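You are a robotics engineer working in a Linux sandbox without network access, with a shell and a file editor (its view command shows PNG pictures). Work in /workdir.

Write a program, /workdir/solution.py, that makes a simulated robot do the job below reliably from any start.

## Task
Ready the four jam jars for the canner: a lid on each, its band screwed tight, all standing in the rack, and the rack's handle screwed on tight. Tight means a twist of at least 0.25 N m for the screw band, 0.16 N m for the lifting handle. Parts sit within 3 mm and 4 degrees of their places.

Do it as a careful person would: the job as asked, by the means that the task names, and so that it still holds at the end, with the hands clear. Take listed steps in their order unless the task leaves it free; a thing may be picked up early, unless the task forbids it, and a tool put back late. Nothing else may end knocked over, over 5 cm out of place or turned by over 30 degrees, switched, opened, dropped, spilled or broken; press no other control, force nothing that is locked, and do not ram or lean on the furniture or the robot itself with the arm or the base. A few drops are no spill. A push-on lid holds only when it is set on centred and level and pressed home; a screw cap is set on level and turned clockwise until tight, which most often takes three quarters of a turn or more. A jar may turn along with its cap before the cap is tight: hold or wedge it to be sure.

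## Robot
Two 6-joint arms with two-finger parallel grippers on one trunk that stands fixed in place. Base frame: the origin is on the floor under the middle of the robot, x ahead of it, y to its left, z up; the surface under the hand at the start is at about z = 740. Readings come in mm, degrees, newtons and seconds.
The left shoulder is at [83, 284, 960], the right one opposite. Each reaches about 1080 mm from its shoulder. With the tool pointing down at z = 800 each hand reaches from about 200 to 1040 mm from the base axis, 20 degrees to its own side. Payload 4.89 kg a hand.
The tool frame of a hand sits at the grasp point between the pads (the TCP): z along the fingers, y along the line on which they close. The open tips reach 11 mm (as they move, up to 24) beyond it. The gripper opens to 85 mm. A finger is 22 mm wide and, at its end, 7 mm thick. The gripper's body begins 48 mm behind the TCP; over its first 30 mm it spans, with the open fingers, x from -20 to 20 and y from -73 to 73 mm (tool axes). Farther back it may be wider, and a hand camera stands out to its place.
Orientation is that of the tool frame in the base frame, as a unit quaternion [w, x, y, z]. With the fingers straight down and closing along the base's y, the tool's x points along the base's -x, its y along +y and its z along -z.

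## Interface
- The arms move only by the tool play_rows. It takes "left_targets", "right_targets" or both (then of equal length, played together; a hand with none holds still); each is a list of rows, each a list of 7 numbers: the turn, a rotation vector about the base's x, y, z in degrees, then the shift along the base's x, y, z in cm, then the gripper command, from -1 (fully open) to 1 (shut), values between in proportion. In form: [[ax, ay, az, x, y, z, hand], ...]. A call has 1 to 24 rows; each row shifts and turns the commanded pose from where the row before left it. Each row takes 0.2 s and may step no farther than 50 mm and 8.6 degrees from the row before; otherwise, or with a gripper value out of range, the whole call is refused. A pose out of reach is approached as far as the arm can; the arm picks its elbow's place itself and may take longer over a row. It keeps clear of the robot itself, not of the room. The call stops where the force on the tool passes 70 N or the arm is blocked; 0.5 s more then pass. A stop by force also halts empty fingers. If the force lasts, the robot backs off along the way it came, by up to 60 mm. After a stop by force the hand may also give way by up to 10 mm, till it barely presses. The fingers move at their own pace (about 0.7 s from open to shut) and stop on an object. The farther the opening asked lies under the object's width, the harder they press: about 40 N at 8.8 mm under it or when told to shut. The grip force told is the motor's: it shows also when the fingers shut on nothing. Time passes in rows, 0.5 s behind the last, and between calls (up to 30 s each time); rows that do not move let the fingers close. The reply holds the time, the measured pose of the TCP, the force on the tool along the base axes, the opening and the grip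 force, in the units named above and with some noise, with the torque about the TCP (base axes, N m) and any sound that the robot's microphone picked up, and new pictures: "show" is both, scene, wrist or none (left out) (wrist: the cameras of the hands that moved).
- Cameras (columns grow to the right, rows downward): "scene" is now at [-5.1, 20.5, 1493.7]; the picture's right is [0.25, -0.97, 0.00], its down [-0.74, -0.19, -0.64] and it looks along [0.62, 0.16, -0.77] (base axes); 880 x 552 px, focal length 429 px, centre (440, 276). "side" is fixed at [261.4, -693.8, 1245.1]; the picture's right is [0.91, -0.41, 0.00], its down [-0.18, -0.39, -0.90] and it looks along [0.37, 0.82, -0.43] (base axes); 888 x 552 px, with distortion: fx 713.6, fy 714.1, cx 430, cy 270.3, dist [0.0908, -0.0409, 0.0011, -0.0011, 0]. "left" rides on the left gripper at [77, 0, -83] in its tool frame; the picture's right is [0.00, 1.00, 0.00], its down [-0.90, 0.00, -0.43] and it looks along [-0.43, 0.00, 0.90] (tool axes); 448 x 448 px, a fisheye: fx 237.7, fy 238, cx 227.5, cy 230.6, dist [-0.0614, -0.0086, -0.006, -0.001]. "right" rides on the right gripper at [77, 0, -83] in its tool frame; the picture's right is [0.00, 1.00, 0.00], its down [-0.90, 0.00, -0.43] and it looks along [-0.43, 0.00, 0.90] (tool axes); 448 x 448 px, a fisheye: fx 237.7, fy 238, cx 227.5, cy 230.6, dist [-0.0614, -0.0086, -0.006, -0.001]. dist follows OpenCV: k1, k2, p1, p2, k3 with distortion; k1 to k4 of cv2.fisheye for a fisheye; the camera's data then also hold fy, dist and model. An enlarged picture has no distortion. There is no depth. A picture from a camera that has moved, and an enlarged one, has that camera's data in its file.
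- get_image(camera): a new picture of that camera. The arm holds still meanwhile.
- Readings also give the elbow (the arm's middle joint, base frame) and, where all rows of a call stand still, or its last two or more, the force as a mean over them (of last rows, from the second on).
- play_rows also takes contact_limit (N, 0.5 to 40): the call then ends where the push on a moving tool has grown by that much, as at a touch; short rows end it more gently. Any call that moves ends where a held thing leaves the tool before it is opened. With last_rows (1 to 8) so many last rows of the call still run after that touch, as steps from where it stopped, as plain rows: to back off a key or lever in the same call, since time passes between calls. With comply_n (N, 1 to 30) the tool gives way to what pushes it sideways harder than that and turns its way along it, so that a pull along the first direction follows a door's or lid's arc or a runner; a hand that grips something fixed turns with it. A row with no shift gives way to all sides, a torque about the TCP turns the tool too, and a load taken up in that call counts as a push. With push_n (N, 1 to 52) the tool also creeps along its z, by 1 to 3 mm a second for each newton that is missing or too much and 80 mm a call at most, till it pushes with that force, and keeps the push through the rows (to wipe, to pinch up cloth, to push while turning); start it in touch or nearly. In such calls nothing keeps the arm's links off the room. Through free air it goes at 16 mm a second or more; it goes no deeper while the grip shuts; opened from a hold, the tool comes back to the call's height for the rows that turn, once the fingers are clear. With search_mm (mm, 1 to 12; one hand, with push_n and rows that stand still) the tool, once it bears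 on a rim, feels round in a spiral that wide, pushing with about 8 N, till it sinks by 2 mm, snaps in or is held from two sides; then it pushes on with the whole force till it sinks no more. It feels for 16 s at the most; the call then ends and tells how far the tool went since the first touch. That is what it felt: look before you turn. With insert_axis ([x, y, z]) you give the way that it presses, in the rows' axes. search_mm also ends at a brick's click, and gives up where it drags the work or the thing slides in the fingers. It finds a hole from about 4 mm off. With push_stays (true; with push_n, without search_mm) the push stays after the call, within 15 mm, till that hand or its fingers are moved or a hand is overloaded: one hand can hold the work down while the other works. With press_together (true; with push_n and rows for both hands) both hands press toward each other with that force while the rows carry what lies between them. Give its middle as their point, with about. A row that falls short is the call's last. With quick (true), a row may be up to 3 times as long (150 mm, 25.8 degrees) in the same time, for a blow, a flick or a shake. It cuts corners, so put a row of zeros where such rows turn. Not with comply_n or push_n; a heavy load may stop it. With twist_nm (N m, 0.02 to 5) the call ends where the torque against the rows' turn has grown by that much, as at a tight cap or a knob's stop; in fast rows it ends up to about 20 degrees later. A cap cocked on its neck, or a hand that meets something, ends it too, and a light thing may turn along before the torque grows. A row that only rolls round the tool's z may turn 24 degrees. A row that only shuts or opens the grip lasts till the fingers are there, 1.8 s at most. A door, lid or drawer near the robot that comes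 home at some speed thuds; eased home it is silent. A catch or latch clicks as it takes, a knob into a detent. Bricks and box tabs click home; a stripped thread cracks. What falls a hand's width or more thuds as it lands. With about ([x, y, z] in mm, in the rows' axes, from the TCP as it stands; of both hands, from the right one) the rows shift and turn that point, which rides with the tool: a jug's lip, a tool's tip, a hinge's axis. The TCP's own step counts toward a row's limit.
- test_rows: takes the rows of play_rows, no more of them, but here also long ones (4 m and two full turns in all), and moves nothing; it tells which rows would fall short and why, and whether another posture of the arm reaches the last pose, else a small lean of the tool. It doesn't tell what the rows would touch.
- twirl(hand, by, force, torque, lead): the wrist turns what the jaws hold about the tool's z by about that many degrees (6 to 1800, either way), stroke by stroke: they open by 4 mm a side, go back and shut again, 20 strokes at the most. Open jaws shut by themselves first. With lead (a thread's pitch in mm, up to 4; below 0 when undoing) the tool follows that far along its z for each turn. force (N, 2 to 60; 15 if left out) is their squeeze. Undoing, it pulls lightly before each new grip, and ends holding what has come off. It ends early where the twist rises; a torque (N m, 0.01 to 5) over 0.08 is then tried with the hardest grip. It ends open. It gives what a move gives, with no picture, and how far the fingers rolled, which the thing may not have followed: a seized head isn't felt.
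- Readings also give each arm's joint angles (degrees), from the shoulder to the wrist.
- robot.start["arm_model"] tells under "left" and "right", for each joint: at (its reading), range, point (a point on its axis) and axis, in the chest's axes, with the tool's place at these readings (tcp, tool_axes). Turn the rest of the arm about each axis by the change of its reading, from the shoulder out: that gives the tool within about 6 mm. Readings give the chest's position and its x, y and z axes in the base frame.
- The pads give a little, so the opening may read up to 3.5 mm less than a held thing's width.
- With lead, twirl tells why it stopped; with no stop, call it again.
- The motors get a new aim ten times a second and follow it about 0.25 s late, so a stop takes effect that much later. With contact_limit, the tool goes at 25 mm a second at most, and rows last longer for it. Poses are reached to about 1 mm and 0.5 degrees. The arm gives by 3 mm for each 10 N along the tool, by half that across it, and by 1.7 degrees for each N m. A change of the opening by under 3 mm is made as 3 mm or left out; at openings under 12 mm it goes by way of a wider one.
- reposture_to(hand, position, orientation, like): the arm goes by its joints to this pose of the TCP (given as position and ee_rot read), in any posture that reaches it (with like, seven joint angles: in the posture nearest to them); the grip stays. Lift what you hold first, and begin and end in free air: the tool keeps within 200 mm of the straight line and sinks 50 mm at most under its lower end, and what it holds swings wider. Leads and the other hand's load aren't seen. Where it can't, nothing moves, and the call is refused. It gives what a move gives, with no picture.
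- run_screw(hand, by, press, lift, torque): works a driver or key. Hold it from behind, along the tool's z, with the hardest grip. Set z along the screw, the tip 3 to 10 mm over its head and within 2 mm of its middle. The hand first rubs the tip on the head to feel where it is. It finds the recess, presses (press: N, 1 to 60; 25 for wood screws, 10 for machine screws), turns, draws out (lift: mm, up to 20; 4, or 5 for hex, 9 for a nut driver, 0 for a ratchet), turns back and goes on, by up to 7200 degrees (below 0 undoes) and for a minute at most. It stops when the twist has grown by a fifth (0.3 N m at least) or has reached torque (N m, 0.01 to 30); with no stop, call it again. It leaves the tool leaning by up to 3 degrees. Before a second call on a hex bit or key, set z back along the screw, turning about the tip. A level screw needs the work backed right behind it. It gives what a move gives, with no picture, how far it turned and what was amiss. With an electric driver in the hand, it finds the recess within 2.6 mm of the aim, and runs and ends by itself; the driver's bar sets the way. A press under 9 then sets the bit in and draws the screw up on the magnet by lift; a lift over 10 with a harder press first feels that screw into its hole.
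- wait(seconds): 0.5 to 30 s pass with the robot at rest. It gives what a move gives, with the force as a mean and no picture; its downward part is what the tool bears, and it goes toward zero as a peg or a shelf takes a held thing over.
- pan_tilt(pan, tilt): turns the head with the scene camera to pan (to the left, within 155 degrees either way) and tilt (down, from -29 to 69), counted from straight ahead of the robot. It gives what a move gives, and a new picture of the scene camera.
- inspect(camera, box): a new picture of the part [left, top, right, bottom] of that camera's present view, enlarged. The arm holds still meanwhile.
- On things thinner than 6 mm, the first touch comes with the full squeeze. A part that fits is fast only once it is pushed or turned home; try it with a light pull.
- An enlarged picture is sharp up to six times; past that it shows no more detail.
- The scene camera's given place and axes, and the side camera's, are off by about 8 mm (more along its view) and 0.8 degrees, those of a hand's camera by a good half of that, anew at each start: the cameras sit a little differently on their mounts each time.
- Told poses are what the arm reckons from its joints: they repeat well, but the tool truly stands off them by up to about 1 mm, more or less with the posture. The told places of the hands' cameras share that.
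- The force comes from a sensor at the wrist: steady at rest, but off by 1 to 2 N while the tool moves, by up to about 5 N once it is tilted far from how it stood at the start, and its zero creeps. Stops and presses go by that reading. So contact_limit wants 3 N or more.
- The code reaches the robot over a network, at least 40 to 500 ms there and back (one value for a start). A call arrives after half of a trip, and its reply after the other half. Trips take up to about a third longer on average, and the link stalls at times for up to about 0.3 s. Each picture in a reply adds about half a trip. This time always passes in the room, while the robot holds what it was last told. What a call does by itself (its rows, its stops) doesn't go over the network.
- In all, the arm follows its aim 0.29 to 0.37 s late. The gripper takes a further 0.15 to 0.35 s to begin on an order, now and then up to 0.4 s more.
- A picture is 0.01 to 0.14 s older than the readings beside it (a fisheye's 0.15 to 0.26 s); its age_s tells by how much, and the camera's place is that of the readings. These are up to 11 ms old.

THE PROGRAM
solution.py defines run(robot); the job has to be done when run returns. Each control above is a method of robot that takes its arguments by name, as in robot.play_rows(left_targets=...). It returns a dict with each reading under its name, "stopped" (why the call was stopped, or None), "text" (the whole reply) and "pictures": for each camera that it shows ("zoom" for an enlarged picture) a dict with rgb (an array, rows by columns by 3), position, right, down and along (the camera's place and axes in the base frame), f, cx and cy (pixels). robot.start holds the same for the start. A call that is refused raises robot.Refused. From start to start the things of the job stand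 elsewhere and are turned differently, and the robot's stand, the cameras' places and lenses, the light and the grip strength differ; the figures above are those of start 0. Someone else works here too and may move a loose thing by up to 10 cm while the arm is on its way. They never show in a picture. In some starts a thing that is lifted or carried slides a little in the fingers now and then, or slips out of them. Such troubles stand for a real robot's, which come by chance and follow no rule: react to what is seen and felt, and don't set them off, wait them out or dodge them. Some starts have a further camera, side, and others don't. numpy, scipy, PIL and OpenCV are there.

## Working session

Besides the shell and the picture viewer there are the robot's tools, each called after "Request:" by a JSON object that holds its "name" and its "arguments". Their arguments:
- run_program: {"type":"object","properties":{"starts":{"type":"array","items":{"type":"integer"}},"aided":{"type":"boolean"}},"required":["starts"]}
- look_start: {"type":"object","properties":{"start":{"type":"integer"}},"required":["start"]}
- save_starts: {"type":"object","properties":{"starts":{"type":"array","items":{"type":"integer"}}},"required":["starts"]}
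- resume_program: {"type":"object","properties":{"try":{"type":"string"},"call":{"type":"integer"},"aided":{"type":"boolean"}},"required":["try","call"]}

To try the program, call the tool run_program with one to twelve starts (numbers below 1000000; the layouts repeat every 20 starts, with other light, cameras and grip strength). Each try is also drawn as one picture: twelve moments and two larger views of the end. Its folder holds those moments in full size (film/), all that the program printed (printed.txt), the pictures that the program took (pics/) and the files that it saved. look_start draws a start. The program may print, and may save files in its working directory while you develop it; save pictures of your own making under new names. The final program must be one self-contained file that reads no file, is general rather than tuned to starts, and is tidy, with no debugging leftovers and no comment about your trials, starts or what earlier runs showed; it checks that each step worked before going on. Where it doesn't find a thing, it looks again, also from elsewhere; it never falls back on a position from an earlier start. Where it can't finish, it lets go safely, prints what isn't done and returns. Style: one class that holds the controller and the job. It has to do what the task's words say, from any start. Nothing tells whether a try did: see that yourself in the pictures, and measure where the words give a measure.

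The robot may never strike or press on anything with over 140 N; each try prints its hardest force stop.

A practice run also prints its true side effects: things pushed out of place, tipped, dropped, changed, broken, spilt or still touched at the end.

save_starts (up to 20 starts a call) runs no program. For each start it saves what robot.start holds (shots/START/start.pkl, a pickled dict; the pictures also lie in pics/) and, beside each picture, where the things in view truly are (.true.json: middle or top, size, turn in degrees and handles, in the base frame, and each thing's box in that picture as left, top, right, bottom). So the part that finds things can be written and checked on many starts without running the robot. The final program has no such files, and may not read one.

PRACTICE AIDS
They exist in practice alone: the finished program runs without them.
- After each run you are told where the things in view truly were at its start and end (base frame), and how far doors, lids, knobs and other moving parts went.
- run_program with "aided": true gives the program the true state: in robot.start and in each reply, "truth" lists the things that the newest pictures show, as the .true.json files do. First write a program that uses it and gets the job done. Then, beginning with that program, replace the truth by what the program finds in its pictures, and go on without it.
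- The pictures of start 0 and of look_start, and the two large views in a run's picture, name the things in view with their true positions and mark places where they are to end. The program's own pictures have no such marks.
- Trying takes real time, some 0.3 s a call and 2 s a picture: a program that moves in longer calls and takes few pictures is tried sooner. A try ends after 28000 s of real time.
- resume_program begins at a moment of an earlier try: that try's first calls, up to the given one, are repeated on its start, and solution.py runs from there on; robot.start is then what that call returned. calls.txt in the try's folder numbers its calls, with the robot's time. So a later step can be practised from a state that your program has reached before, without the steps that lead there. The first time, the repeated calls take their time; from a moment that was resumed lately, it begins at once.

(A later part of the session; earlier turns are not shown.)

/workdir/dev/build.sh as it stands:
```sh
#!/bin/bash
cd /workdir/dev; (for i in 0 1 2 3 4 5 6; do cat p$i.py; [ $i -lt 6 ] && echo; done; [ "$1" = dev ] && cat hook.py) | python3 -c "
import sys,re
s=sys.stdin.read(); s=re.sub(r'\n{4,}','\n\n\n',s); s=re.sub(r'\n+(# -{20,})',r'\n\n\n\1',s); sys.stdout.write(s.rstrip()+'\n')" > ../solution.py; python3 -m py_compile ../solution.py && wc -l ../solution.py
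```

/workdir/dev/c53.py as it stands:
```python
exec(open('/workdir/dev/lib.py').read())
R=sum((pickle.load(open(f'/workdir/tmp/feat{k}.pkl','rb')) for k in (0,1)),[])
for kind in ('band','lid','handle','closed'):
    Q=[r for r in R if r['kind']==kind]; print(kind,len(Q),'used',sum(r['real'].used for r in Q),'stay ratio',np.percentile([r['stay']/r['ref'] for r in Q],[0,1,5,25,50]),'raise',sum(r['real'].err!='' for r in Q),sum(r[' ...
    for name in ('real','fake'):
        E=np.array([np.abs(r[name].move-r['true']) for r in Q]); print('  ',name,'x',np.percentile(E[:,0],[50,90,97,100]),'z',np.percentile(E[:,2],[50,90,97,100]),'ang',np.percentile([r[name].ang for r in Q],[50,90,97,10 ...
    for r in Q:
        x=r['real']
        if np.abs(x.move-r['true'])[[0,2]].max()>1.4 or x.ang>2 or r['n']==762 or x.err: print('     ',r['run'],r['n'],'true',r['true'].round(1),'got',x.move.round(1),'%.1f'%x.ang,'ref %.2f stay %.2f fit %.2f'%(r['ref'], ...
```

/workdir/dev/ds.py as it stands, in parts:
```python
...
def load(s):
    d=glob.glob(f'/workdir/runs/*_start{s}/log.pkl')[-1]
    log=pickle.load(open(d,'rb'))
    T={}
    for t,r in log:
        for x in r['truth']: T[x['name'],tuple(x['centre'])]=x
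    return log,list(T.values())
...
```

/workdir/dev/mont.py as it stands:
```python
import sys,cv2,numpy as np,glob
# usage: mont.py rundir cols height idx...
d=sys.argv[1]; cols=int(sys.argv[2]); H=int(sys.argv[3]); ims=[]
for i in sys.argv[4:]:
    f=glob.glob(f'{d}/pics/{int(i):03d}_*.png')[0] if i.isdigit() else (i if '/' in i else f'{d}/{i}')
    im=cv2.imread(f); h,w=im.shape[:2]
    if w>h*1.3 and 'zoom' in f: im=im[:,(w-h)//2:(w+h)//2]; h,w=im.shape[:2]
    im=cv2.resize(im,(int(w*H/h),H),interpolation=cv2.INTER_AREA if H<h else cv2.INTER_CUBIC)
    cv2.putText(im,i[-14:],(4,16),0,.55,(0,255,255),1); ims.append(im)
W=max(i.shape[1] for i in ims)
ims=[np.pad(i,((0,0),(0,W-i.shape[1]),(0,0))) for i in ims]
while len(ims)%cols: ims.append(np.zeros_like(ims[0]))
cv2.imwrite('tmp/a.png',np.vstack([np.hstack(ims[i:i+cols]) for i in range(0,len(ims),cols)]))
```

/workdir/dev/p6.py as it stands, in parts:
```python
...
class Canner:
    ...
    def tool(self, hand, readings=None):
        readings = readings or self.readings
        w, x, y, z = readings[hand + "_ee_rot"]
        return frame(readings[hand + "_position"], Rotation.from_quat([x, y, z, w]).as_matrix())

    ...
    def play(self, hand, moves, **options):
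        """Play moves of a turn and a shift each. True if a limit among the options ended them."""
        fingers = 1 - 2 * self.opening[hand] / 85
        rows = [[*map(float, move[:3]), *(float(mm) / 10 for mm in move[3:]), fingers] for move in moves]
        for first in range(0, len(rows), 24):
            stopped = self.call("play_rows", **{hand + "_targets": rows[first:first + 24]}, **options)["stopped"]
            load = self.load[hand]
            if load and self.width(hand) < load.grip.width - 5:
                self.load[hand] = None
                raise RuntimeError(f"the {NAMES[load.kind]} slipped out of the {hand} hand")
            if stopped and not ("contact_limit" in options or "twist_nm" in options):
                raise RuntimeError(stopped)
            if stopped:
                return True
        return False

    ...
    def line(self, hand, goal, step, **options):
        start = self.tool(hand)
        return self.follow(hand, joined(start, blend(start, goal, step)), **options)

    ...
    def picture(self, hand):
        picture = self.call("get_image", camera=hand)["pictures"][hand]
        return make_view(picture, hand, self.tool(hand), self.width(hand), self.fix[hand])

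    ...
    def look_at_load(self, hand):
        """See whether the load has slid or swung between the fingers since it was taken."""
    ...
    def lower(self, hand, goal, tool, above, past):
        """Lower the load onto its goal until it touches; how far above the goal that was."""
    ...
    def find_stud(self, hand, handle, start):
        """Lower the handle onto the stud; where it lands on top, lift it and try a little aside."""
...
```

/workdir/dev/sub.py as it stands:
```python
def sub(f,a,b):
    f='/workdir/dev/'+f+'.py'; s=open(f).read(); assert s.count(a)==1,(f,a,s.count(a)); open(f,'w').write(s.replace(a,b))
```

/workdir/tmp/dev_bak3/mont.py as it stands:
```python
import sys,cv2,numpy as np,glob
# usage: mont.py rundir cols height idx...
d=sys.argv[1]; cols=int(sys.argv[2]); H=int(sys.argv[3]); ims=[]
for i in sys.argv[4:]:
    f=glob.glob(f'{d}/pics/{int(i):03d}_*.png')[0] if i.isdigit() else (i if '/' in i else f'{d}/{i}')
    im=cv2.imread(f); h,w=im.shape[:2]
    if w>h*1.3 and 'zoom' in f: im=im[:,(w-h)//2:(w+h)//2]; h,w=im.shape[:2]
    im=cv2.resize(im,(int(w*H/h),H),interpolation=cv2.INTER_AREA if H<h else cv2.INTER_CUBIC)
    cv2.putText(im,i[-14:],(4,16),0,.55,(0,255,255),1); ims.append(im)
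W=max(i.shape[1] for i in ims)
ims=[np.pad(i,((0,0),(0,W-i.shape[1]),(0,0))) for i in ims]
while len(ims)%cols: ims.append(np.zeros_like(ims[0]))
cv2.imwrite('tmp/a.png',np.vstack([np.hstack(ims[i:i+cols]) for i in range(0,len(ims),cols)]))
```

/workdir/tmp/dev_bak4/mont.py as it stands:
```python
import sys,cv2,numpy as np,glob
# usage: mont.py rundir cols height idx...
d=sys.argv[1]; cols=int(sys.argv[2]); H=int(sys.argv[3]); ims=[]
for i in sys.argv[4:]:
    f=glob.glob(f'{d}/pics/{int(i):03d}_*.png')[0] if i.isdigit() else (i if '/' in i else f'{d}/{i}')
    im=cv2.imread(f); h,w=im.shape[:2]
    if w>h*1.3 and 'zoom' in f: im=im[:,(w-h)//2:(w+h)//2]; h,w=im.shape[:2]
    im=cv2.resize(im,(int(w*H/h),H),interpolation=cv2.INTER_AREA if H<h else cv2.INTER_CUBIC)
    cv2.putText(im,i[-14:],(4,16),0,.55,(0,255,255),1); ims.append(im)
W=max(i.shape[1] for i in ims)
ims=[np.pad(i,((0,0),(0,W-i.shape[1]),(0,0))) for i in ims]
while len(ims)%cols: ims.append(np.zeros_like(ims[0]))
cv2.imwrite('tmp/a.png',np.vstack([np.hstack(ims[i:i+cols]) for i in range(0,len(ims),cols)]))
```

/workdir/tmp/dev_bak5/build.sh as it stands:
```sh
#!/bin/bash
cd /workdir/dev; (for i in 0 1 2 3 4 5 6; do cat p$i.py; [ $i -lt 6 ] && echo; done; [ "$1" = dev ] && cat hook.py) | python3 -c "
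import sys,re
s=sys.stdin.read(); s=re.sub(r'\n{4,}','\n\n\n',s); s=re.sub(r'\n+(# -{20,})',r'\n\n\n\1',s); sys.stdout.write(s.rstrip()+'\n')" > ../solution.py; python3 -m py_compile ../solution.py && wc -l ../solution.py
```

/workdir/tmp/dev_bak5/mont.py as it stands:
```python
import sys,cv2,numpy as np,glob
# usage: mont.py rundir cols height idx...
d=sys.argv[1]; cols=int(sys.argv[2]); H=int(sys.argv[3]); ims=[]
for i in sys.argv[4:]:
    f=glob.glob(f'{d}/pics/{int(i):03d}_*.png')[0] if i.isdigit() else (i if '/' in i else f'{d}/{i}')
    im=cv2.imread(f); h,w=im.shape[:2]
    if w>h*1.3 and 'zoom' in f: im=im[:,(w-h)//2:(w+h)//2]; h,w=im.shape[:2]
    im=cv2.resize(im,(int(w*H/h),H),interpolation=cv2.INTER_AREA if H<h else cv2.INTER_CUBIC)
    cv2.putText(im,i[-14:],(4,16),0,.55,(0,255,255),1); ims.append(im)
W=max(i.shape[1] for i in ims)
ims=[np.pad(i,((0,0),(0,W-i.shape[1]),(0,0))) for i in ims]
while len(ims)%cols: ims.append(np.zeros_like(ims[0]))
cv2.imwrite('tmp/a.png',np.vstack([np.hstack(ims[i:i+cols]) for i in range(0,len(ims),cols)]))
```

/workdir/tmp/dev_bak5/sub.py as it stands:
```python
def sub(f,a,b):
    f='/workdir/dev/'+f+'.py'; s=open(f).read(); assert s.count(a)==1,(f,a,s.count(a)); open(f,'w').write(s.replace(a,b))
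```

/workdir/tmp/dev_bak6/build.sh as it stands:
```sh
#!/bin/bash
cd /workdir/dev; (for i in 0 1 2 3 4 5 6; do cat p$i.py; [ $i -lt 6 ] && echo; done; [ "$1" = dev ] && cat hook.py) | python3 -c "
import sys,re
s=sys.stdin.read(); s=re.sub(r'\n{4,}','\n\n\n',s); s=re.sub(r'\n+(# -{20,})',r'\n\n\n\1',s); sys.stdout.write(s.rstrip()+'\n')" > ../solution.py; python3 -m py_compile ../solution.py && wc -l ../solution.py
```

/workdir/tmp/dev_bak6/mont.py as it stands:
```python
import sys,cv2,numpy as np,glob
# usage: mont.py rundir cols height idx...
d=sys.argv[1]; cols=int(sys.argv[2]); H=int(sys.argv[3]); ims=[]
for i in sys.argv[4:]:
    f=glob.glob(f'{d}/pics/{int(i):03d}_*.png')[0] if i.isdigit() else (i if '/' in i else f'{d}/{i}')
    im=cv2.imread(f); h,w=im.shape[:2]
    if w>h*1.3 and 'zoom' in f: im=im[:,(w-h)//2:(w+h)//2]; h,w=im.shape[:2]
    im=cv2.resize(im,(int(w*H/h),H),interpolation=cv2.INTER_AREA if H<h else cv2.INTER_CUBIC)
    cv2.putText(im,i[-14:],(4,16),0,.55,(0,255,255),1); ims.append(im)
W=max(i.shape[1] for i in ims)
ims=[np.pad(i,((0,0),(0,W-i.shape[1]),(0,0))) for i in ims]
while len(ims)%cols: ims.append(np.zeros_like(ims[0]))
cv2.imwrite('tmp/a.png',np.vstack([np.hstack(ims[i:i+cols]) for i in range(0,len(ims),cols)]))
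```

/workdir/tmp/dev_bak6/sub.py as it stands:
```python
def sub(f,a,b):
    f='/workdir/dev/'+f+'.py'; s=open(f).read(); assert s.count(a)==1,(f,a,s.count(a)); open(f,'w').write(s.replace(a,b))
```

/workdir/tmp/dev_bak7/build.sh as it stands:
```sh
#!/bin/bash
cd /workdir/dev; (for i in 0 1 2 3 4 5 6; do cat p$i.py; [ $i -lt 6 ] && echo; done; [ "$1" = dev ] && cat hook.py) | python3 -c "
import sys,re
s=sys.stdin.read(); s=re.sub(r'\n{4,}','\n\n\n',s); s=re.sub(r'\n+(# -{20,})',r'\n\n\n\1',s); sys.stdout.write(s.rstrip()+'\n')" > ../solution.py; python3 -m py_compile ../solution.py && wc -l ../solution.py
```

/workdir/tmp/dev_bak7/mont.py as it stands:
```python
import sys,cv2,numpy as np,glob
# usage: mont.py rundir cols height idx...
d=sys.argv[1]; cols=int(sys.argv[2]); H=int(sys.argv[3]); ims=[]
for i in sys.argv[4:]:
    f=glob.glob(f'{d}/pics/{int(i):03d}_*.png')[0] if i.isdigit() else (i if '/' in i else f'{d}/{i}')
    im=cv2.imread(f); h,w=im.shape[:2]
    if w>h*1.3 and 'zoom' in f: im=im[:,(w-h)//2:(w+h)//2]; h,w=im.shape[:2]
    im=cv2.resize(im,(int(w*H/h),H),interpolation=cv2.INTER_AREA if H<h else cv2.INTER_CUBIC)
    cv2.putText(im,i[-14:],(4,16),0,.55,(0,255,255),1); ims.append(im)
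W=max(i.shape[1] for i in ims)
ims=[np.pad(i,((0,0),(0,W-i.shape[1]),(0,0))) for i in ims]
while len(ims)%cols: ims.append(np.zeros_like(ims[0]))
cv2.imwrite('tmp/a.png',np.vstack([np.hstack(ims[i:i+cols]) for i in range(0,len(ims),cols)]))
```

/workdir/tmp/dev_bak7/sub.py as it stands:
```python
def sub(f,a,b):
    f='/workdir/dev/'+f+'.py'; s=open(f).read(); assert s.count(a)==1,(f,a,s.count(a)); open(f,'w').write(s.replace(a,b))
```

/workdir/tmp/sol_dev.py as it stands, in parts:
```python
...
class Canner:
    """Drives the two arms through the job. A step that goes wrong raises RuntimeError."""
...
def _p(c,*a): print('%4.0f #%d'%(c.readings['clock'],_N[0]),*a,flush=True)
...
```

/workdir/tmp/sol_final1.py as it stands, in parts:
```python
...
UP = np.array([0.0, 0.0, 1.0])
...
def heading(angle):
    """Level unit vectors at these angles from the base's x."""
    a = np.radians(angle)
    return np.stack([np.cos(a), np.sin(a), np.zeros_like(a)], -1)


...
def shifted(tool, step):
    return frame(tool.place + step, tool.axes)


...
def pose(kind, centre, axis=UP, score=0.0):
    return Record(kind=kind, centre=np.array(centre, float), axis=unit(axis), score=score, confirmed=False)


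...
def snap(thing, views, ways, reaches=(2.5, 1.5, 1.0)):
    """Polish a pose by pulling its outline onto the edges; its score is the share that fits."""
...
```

```bash
cd /workdir; grep -l -E "lower . band 8.0" runs/02*/log.txt | while read f; do echo $f; grep -B8 -A6 -E "lower . band 8.0" $f | cut -c1-200; done; cat > tmp/ed.py <<'EOF'
import sys; sys.path.insert(0,'dev')
from sub import sub
sub('p6','''            fit = snap(guess, [view], 0 * ways, (0.7,))''','''            fit = snap(guess, [view], ways, (0.7,))''')
sub('p6','''            if seen.score > max(0.75 * load.seen.score, 1.3 * stayed.score):''','''            if seen.score > max(0.45, 0.75 * load.seen.score, 1.25 * stayed.score):''')
EOF
python3 tmp/ed.py; export OMP_NUM_THREADS=1; (python3 dev/c52.py 0 & python3 dev/c52.py 1; wait); python3 dev/c53.py
```

```text
runs/028_start269/log.txt
 695 #376   lower r lid 0.3 F [0.9, 0.6, 0.0] touch
 699 #380   look r lid[312.1  -1.4 821.3] t0 s1.43 d [ 0.5  1.1 -0.7] n1  ERR[ 0.1 -0.4 -0.7]/t0
 699 #380 PUT_ON band
 714 #385   look l band[451.5 682.3 755.5] t14 s1.41 d [-2.9 -2.1  1.9] n3  ERR[ 0.5  0.3 -0.5]/t14
 724 #392   grip l w 55.9 tilt 6 off [-0.1 -0.6  0.7] F [0.0, 0.2, 1.1]
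 724 #393   ref [ 1.5 -0.4 -1.5] 1.0deg s0.88  TRUE[ 2.7 -0.1 -0.8]/t15
 733 #397   look l lidded[311.8  -1.2 781. ] t0 s1.32 d [0.3 1.4 0. ] n1  ERR[-0.2  0.8 -0. ]/t0
 733 #398   load l band slide [ 0.4  0.1 -0.5] 0.4deg s0.88/1.01  ['1.01']  TRUE[ 2.5  0.4 -1. ]/t1
 739 #402   lower l band 8.0 F [1.0, 0.5, 0.4] touch
 743 #406   look l band[313.2  -1.6 826.5] t0 s1.58 d [ 1.4 -0.4  0.5] n1  ERR[1.2 0.4 0.5]/t0
 743 #406 TIGHTEN 
 747 #408   look l banded[311.6  -2.1 781. ] t0 s1.34 d [-0.2 -0.9  0. ] n1  ERR[-0.4 -0.1 -0. ]/t0
 758 #415   grip l w 55.9 tilt 72 off [-0.5 -0.   0.9] F [-2.2, 1.5, -0.5]
 762 #417   look r band[312.   -1.2 825.4] t0 s1.66 d [ 0.4  0.9 -0.6] n1  ERR[ 0.   0.8 -0.6]/t0
 771 #424   grip r w 56.4 tilt 0 off [0.8 0.3 0. ] F [0.1, -0.3, -0.8]
band 196 used 3 stay ratio [0.22 0.68 0.78 0.86 0.94] raise 0 0
   real x [0.35 0.76 0.93 1.43] z [0.39 0.8  1.   2.33] ang [0.   0.   0.   1.61]
   fake x [0.47 1.7  2.85 5.36] z [0.47 1.49 3.1  3.77] ang [0.22 0.98 3.75 6.32]
      030_start304 762 true [0. 0. 0.] got [0. 0. 0.] 0.0 ref 0.91 stay 0.92 fit 0.91 False 
      020_start229 298 true [-0.2 -0.3  0.2] got [ 0.5  0.  -2.1] 1.6 ref 0.76 stay 0.59 fit 0.77 True 
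      020_start232 520 true [ 1.4 -0.3  0.4] got [0. 0. 0.] 0.0 ref 0.89 stay 0.66 fit 0.89 False 
      020_start230 527 true [ 1.  -0.3 -2.2] got [0. 0. 0.] 0.0 ref 0.85 stay 0.88 fit 0.85 False 
lid 240 used 2 stay ratio [0.54 0.85 0.92 0.97 1.01] raise 0 0
   real x [0.32 0.73 0.96 1.45] z [0.22 0.51 0.66 0.9 ] ang [0.   0.   0.   2.78]
   fake x [0.54 2.11 3.42 4.89] z [0.65 2.82 3.72 5.49] ang [ 0.53  3.39  4.36 15.03]
      018_start200 87 true [1.5 0.2 0.4] got [0. 0. 0.] 0.0 ref 0.64 stay 0.85 fit 0.64 False 
      029_start292 791 true [0.  0.2 2. ] got [0.4 0.  2.9] 2.8 ref 0.87 stay 0.47 fit 0.75 True 
handle 68 used 2 stay ratio [0.48 0.63 0.83 1.01 1.05] raise 0 0
   real x [0.38 0.99 1.53 2.31] z [0.4  1.03 2.39 8.09] ang [0.   0.   0.   0.59]
   fake x [0.64 2.53 3.97 6.75] z [0.52 2.14 4.25 5.31] ang [0.26 2.49 4.31 6.71]
      018_start201 623 true [-0.8  1.4 -0.6] got [-0.4  0.  -2.1] 0.6 ref 0.55 stay 0.27 fit 0.47 True 
      018_start217 690 true [-1.7  0.8  8.1] got [0. 0. 0.] 0.0 ref 0.49 stay 0.40 fit 0.49 False 
      018_start207 653 true [-1.5 -0.4 -2.4] got [0. 0. 0.] 0.0 ref 0.59 stay 0.48 fit 0.59 False 
      018_start217 681 true [-0.8 -1.4  7.3] got [0. 0. 0.] 0.0 ref 0.49 stay 0.41 fit 0.49 False 
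      020_start228 688 true [-2.3  0.6 -0. ] got [0. 0. 0.] 0.0 ref 0.51 stay 0.43 fit 0.51 False 
      029_start287 1084 true [ 1.  -0.5  1.7] got [0. 0. 0.] 0.0 ref 0.44 stay 0.54 fit 0.44 False 
closed 189 used 2 stay ratio [0.17 0.49 0.87 0.99 1.04] raise 0 0
   real x [0.37 0.83 0.99 1.37] z [0.3  0.6  0.8  1.32] ang [ 0.    0.    0.   52.83]
   fake x [0.45 1.64 2.98 4.4 ] z [0.4  2.86 3.64 5.6 ] ang [ 0.13  1.24  3.73 52.38]
      029_start282 470 true [-14.6  -1.6   3.6] got [-15.5   0.    4.6] 21.3 ref 0.58 stay 0.16 fit 0.58 True 
      029_start282 446 true [-39.8  -1.1   0.1] got [-38.5   0.    1.4] 52.8 ref 0.55 stay 0.09 fit 0.74 True 
```

```bash
cd /workdir; cat > tmp/ed.py <<'EOF'
import sys; sys.path.insert(0,'dev')
from sub import sub
sub('p6','''            fit = snap(guess, [view], ways, (0.7,))''','''            fit = snap(guess, [view], 0 * ways, (0.7,))''')
sub('p6','''            if seen.score > max(0.45, 0.75 * load.seen.score, 1.25 * stayed.score):
                load.centre = load.centre + (seen.centre - load.seen.centre) * [1, 0, 1]
''','''            slide = seen.centre - load.seen.centre
            if seen.score > max(0.45, 0.75 * load.seen.score, 1.3 * stayed.score) and np.linalg.norm(slide) > 1.5:
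                load.centre = load.centre + slide * [1, 0, 1]
''')
sub('p6','''    def find_stud(self, hand, handle, start):
        """Lower the handle onto the stud; where it lands on top, lift it and try a little aside."""
        above, star = 20, np.arange(0, 360, 60)
        for asides in ([0 * UP], 1.5 * heading(star), 2.6 * heading(star + 30), 3 * heading(star)):
            for aside in asides:
                if self.lower(hand, pose("handle", handle.centre + aside), start, above, 3) < 4:
                    return
                self.line(hand, shifted(self.tool(hand), 4 * UP), 4)
                above = 13
            self.look_at_load(hand)
        raise RuntimeError("the handle does not go onto the stud")

''','')
sub('p6','''    def leave(self, hand, goal):
''','''    def seat(self, hand, goal, tool, above, past):
        """Lower the load onto what it fits; where it lands on top, lift it and try a little aside."""
        star = np.arange(0, 360, 60)
        for asides in ([0 * UP], 1.5 * heading(star), 2.6 * heading(star + 30), 3 * heading(star)):
            for aside in asides:
                if self.lower(hand, pose(goal.kind, goal.centre + aside), tool, above, past) < 4:
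                    return
                self.line(hand, shifted(self.tool(hand), 4 * UP), 4)
                above = 13
            self.look_at_load(hand)
        raise RuntimeError(f"the {goal.kind} does not go on")

    def leave(self, hand, goal):
''')
sub('p6','''        self.lower(hand, goal, tool, 12 if kind == "lid" else 18, 2)''','''        self.seat(hand, goal, tool, 12 if kind == "lid" else 18, 2)''')
sub('p6','''            self.find_stud(hand, handle, start)''','''            self.seat(hand, handle, start, 20, 3)''')
EOF
python3 tmp/ed.py; export OMP_NUM_THREADS=1; (python3 dev/c52.py 0 & python3 dev/c52.py 1; wait); python3 dev/c53.py; grep -h -E "lower . lid " runs/0*/log.txt | awk '$6>3'
```

```text
band 196 used 4 stay ratio [0.16 0.56 0.64 0.75 0.83] raise 0 0
   real x [0.33 0.74 0.91 1.43] z [0.39 0.8  1.   1.28] ang [0.   0.   0.   0.58]
   fake x [0.45 1.08 1.5  5.36] z [0.43 1.04 1.46 3.77] ang [0.19 0.6  0.83 4.29]
      030_start304 762 true [0. 0. 0.] got [0. 0. 0.] 0.0 ref 0.91 stay 0.68 fit 0.91 False 
      020_start232 520 true [ 1.4 -0.3  0.4] got [0. 0. 0.] 0.0 ref 0.89 stay 0.65 fit 0.89 False 
lid 240 used 2 stay ratio [0.45 0.67 0.75 0.85 0.94] raise 0 0
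   real x [0.33 0.74 0.96 1.45] z [0.21 0.51 0.7  1.68] ang [0.   0.   0.   2.78]
   fake x [0.47 1.15 1.58 2.52] z [0.47 1.7  2.13 3.  ] ang [ 0.36  3.    3.94 15.03]
      018_start200 87 true [1.5 0.2 0.4] got [0. 0. 0.] 0.0 ref 0.64 stay 0.52 fit 0.64 False 
      028_start263 1057 true [-0.3  0.1  0.3] got [-1.1  0.   2. ] 2.1 ref 0.73 stay 0.52 fit 0.88 True 
      029_start292 791 true [0.  0.2 2. ] got [0.4 0.  2.9] 2.8 ref 0.87 stay 0.39 fit 0.75 True 
handle 68 used 7 stay ratio [0.27 0.4  0.57 0.82 0.95] raise 0 0
   real x [0.34 0.86 1.06 1.32] z [0.4  0.93 1.36 1.71] ang [0.   0.04 1.   2.86]
   fake x [0.45 1.28 3.17 6.75] z [0.51 1.44 2.53 2.83] ang [0.22 1.71 2.77 6.71]
      018_start201 623 true [-0.8  1.4 -0.6] got [-0.4  0.  -2.1] 0.6 ref 0.55 stay 0.15 fit 0.47 True 
      020_start228 688 true [-2.3  0.6 -0. ] got [-2.8  0.   0.8] 2.9 ref 0.51 stay 0.35 fit 0.62 True 
      029_start287 1084 true [ 1.  -0.5  1.7] got [0. 0. 0.] 0.0 ref 0.44 stay 0.48 fit 0.44 False 
closed 189 used 4 stay ratio [0.15 0.41 0.77 0.87 0.94] raise 0 0
   real x [0.37 0.83 0.99 1.37] z [0.3  0.6  0.84 2.36] ang [ 0.    0.    0.   52.83]
   fake x [0.42 1.06 2.79 4.4 ] z [0.38 2.8  3.56 5.6 ] ang [ 0.12  1.17  3.73 52.38]
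      029_start282 470 true [-14.6  -1.6   3.6] got [-15.5   0.    4.6] 21.3 ref 0.58 stay 0.15 fit 0.58 True 
      018_start201 415 true [ 0.1  0.6 -0.2] got [ 0.7  0.  -2.6] 1.0 ref 0.60 stay 0.39 fit 0.65 True 
      029_start282 446 true [-39.8  -1.1   0.1] got [-38.5   0.    1.4] 52.8 ref 0.55 stay 0.08 fit 0.74 True 
 504 #244   lower r lid 4.8 F [0.3, 0.3, 0.1] touch
```

```bash
cd /workdir; python3 dev/mont.py runs/030_start304 5 300 232 239 273 275 314 316 351 353 358 369; for i in 273 314 351 358; do cat runs/030_start304/pics/${i}_zoom.json; echo; done; awk '$1>=222 && $1<=345' runs/030_start304/calls.txt | tr '\n' ';' | sed 's/play_rows/p/g; s/get_image/g/g'
```

```text
{"position": [771.4, 150.8, 930.2], "right": [-0.5041, 0.8246, -0.2565], "down": [0.7752, 0.3012, -0.5553], "along": [-0.3806, -0.4789, -0.7911], "f": 700.9, "cx": 313.3, "cy": 292.9, "age_s": 0.169}
{"position": [753.2, 148.6, 936.4], "right": [-0.4444, 0.8588, -0.2547], "down": [0.8079, 0.2615, -0.5281], "along": [-0.3869, -0.4405, -0.8102], "f": 663.8, "cx": 376.8, "cy": 238.2, "age_s": 0.163}
{"position": [822.0, 33.1, 954.7], "right": [0.2043, -0.9789, 0.0018], "down": [-0.6992, -0.1447, 0.7001], "along": [-0.6851, -0.1443, -0.714], "f": 719.0, "cx": 231.1, "cy": 332.4, "age_s": 0.189}
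{"position": [782.0, 21.0, 837.8], "right": [0.1765, -0.9843, -0.0013], "down": [-0.7189, -0.1298, 0.6829], "along": [-0.6723, -0.1196, -0.7305], "f": 340.9, "cx": 228.9, "cy": 162.8, "age_s": 0.182}
222 412.4 s g;223 416.1 s p;224 420.7 s p;225 420.8 s g;226 423.1 s p;227 423.2 s g;228 425.5 s p;229 425.6 s g;230 428.0 s p;231 428.2 s g;232 430.5 s p;233 430.6 s g;234 433.0 s p;235 433.0 s g;236 458.6 s p;237 462.4 s p;238 462.4 s inspect;239 464.2 s p;240 464.2 s inspect;241 467.5 s p;242 468.4 s p;243 469.3 s p;244 470.5 s p;245 471.8 s p;246 473.9 s p;247 475.2 s p;248 477.0 s p;249 480.8 s p;250 484.6 s p;251 484.6 s g;252 487.0 s p;253 487.0 s g;254 489.4 s p;255 489.5 s g;256 491.9 s p;257 491.9 s g;258 494.3 s p;259 494.3 s g;260 496.7 s p;261 496.8 s g;262 500.5 s p;263 505.1 s p;264 505.1 s g;265 507.5 s p;266 507.5 s g;267 509.9 s p;268 510.0 s g;269 512.4 s p;270 512.4 s g;271 514.8 s p;272 514.8 s g;273 517.2 s p;274 517.2 s g;275 525.6 s p;276 529.3 s p;277 529.4 s inspect;278 531.2 s p;279 531.3 s inspect;280 534.3 s p;281 536.6 s p;282 537.8 s p;283 541.7 s p;284 545.5 s p;285 545.5 s g;286 547.9 s p;287 548.0 s g;288 550.3 s p;289 550.4 s g;290 552.8 s p;291 552.9 s g;292 555.2 s p;293 555.3 s g;294 557.6 s p;295 557.7 s g;296 561.5 s p;297 566.0 s p;298 566.1 s g;299 568.4 s p;300 568.5 s g;301 570.9 s p;302 570.9 s g;303 573.3 s p;304 573.4 s g;305 575.7 s p;306 575.8 s g;307 578.1 s p;308 578.2 s g;309 602.1 s p;310 607.5 s p;311 607.5 s inspect;312 609.5 s p;313 609.5 s inspect;314 612.4 s p;315 615.7 s p;316 616.6 s p;317 618.7 s p;318 618.7 s inspect;319 620.6 s p;320 626.5 s p;321 627.5 s p;322 628.5 s p;323 629.3 s p;324 633.3 s p;325 634.6 s p;326 636.3 s p;327 637.9 s p;328 637.9 s inspect;329 643.2 s p;330 643.2 s inspect;331 646.1 s p;332 647.0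 s p;333 647.9 s p;334 649.8 s p;335 650.6 s p;336 651.5 s p;337 653.6 s p;338 653.7 s inspect;339 655.6 s p;340 659.5 s p;341 659.5 s inspect;342 659.8 s inspect;343 661.6 s p;344 662.5 s p;345 666.6 s p;
```

View /workdir/tmp/a.png

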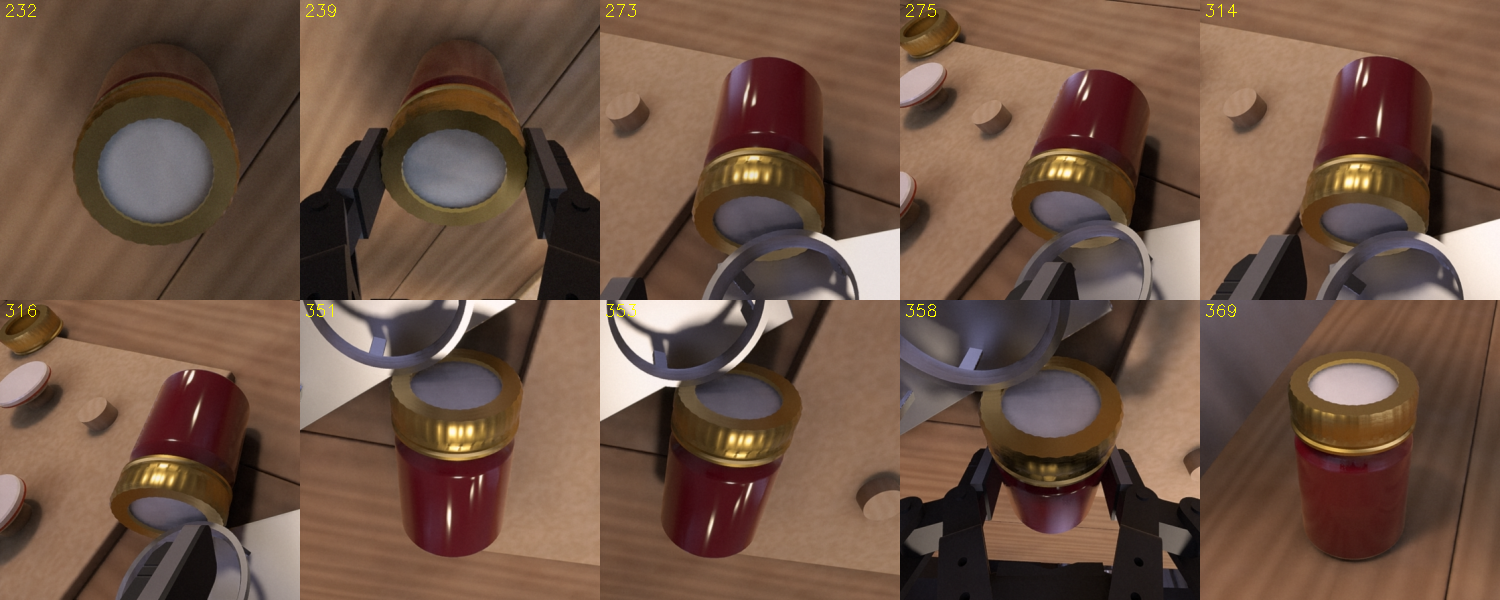

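```bash
cd /workdir; cat > dev/x7.py <<'EOF'

# ---- harness: wrong belief about where lids and bands sit in the hand
_seat=Canner.seat; _rng=np.random.default_rng(int(_time.time()*1e3)%100000)
def _s(c,h,goal,*a):
    if goal.kind!='handle' and _rng.random()<0.6:
        d=_rng.uniform(2,3.5)*heading(_rng.uniform(0,360)); _p(c,'  INJECT',goal.kind,d)
        c.load[h].centre=c.load[h].centre+d@c.tool(h).axes
    return _seat(c,h,goal,*a)
Canner.seat=_s
EOF
dev/build.sh dev; cp solution.py tmp/sol_dev.py; cat tmp/sol_dev.py dev/x7.py > solution.py
```

```text
1868 ../solution.py
```

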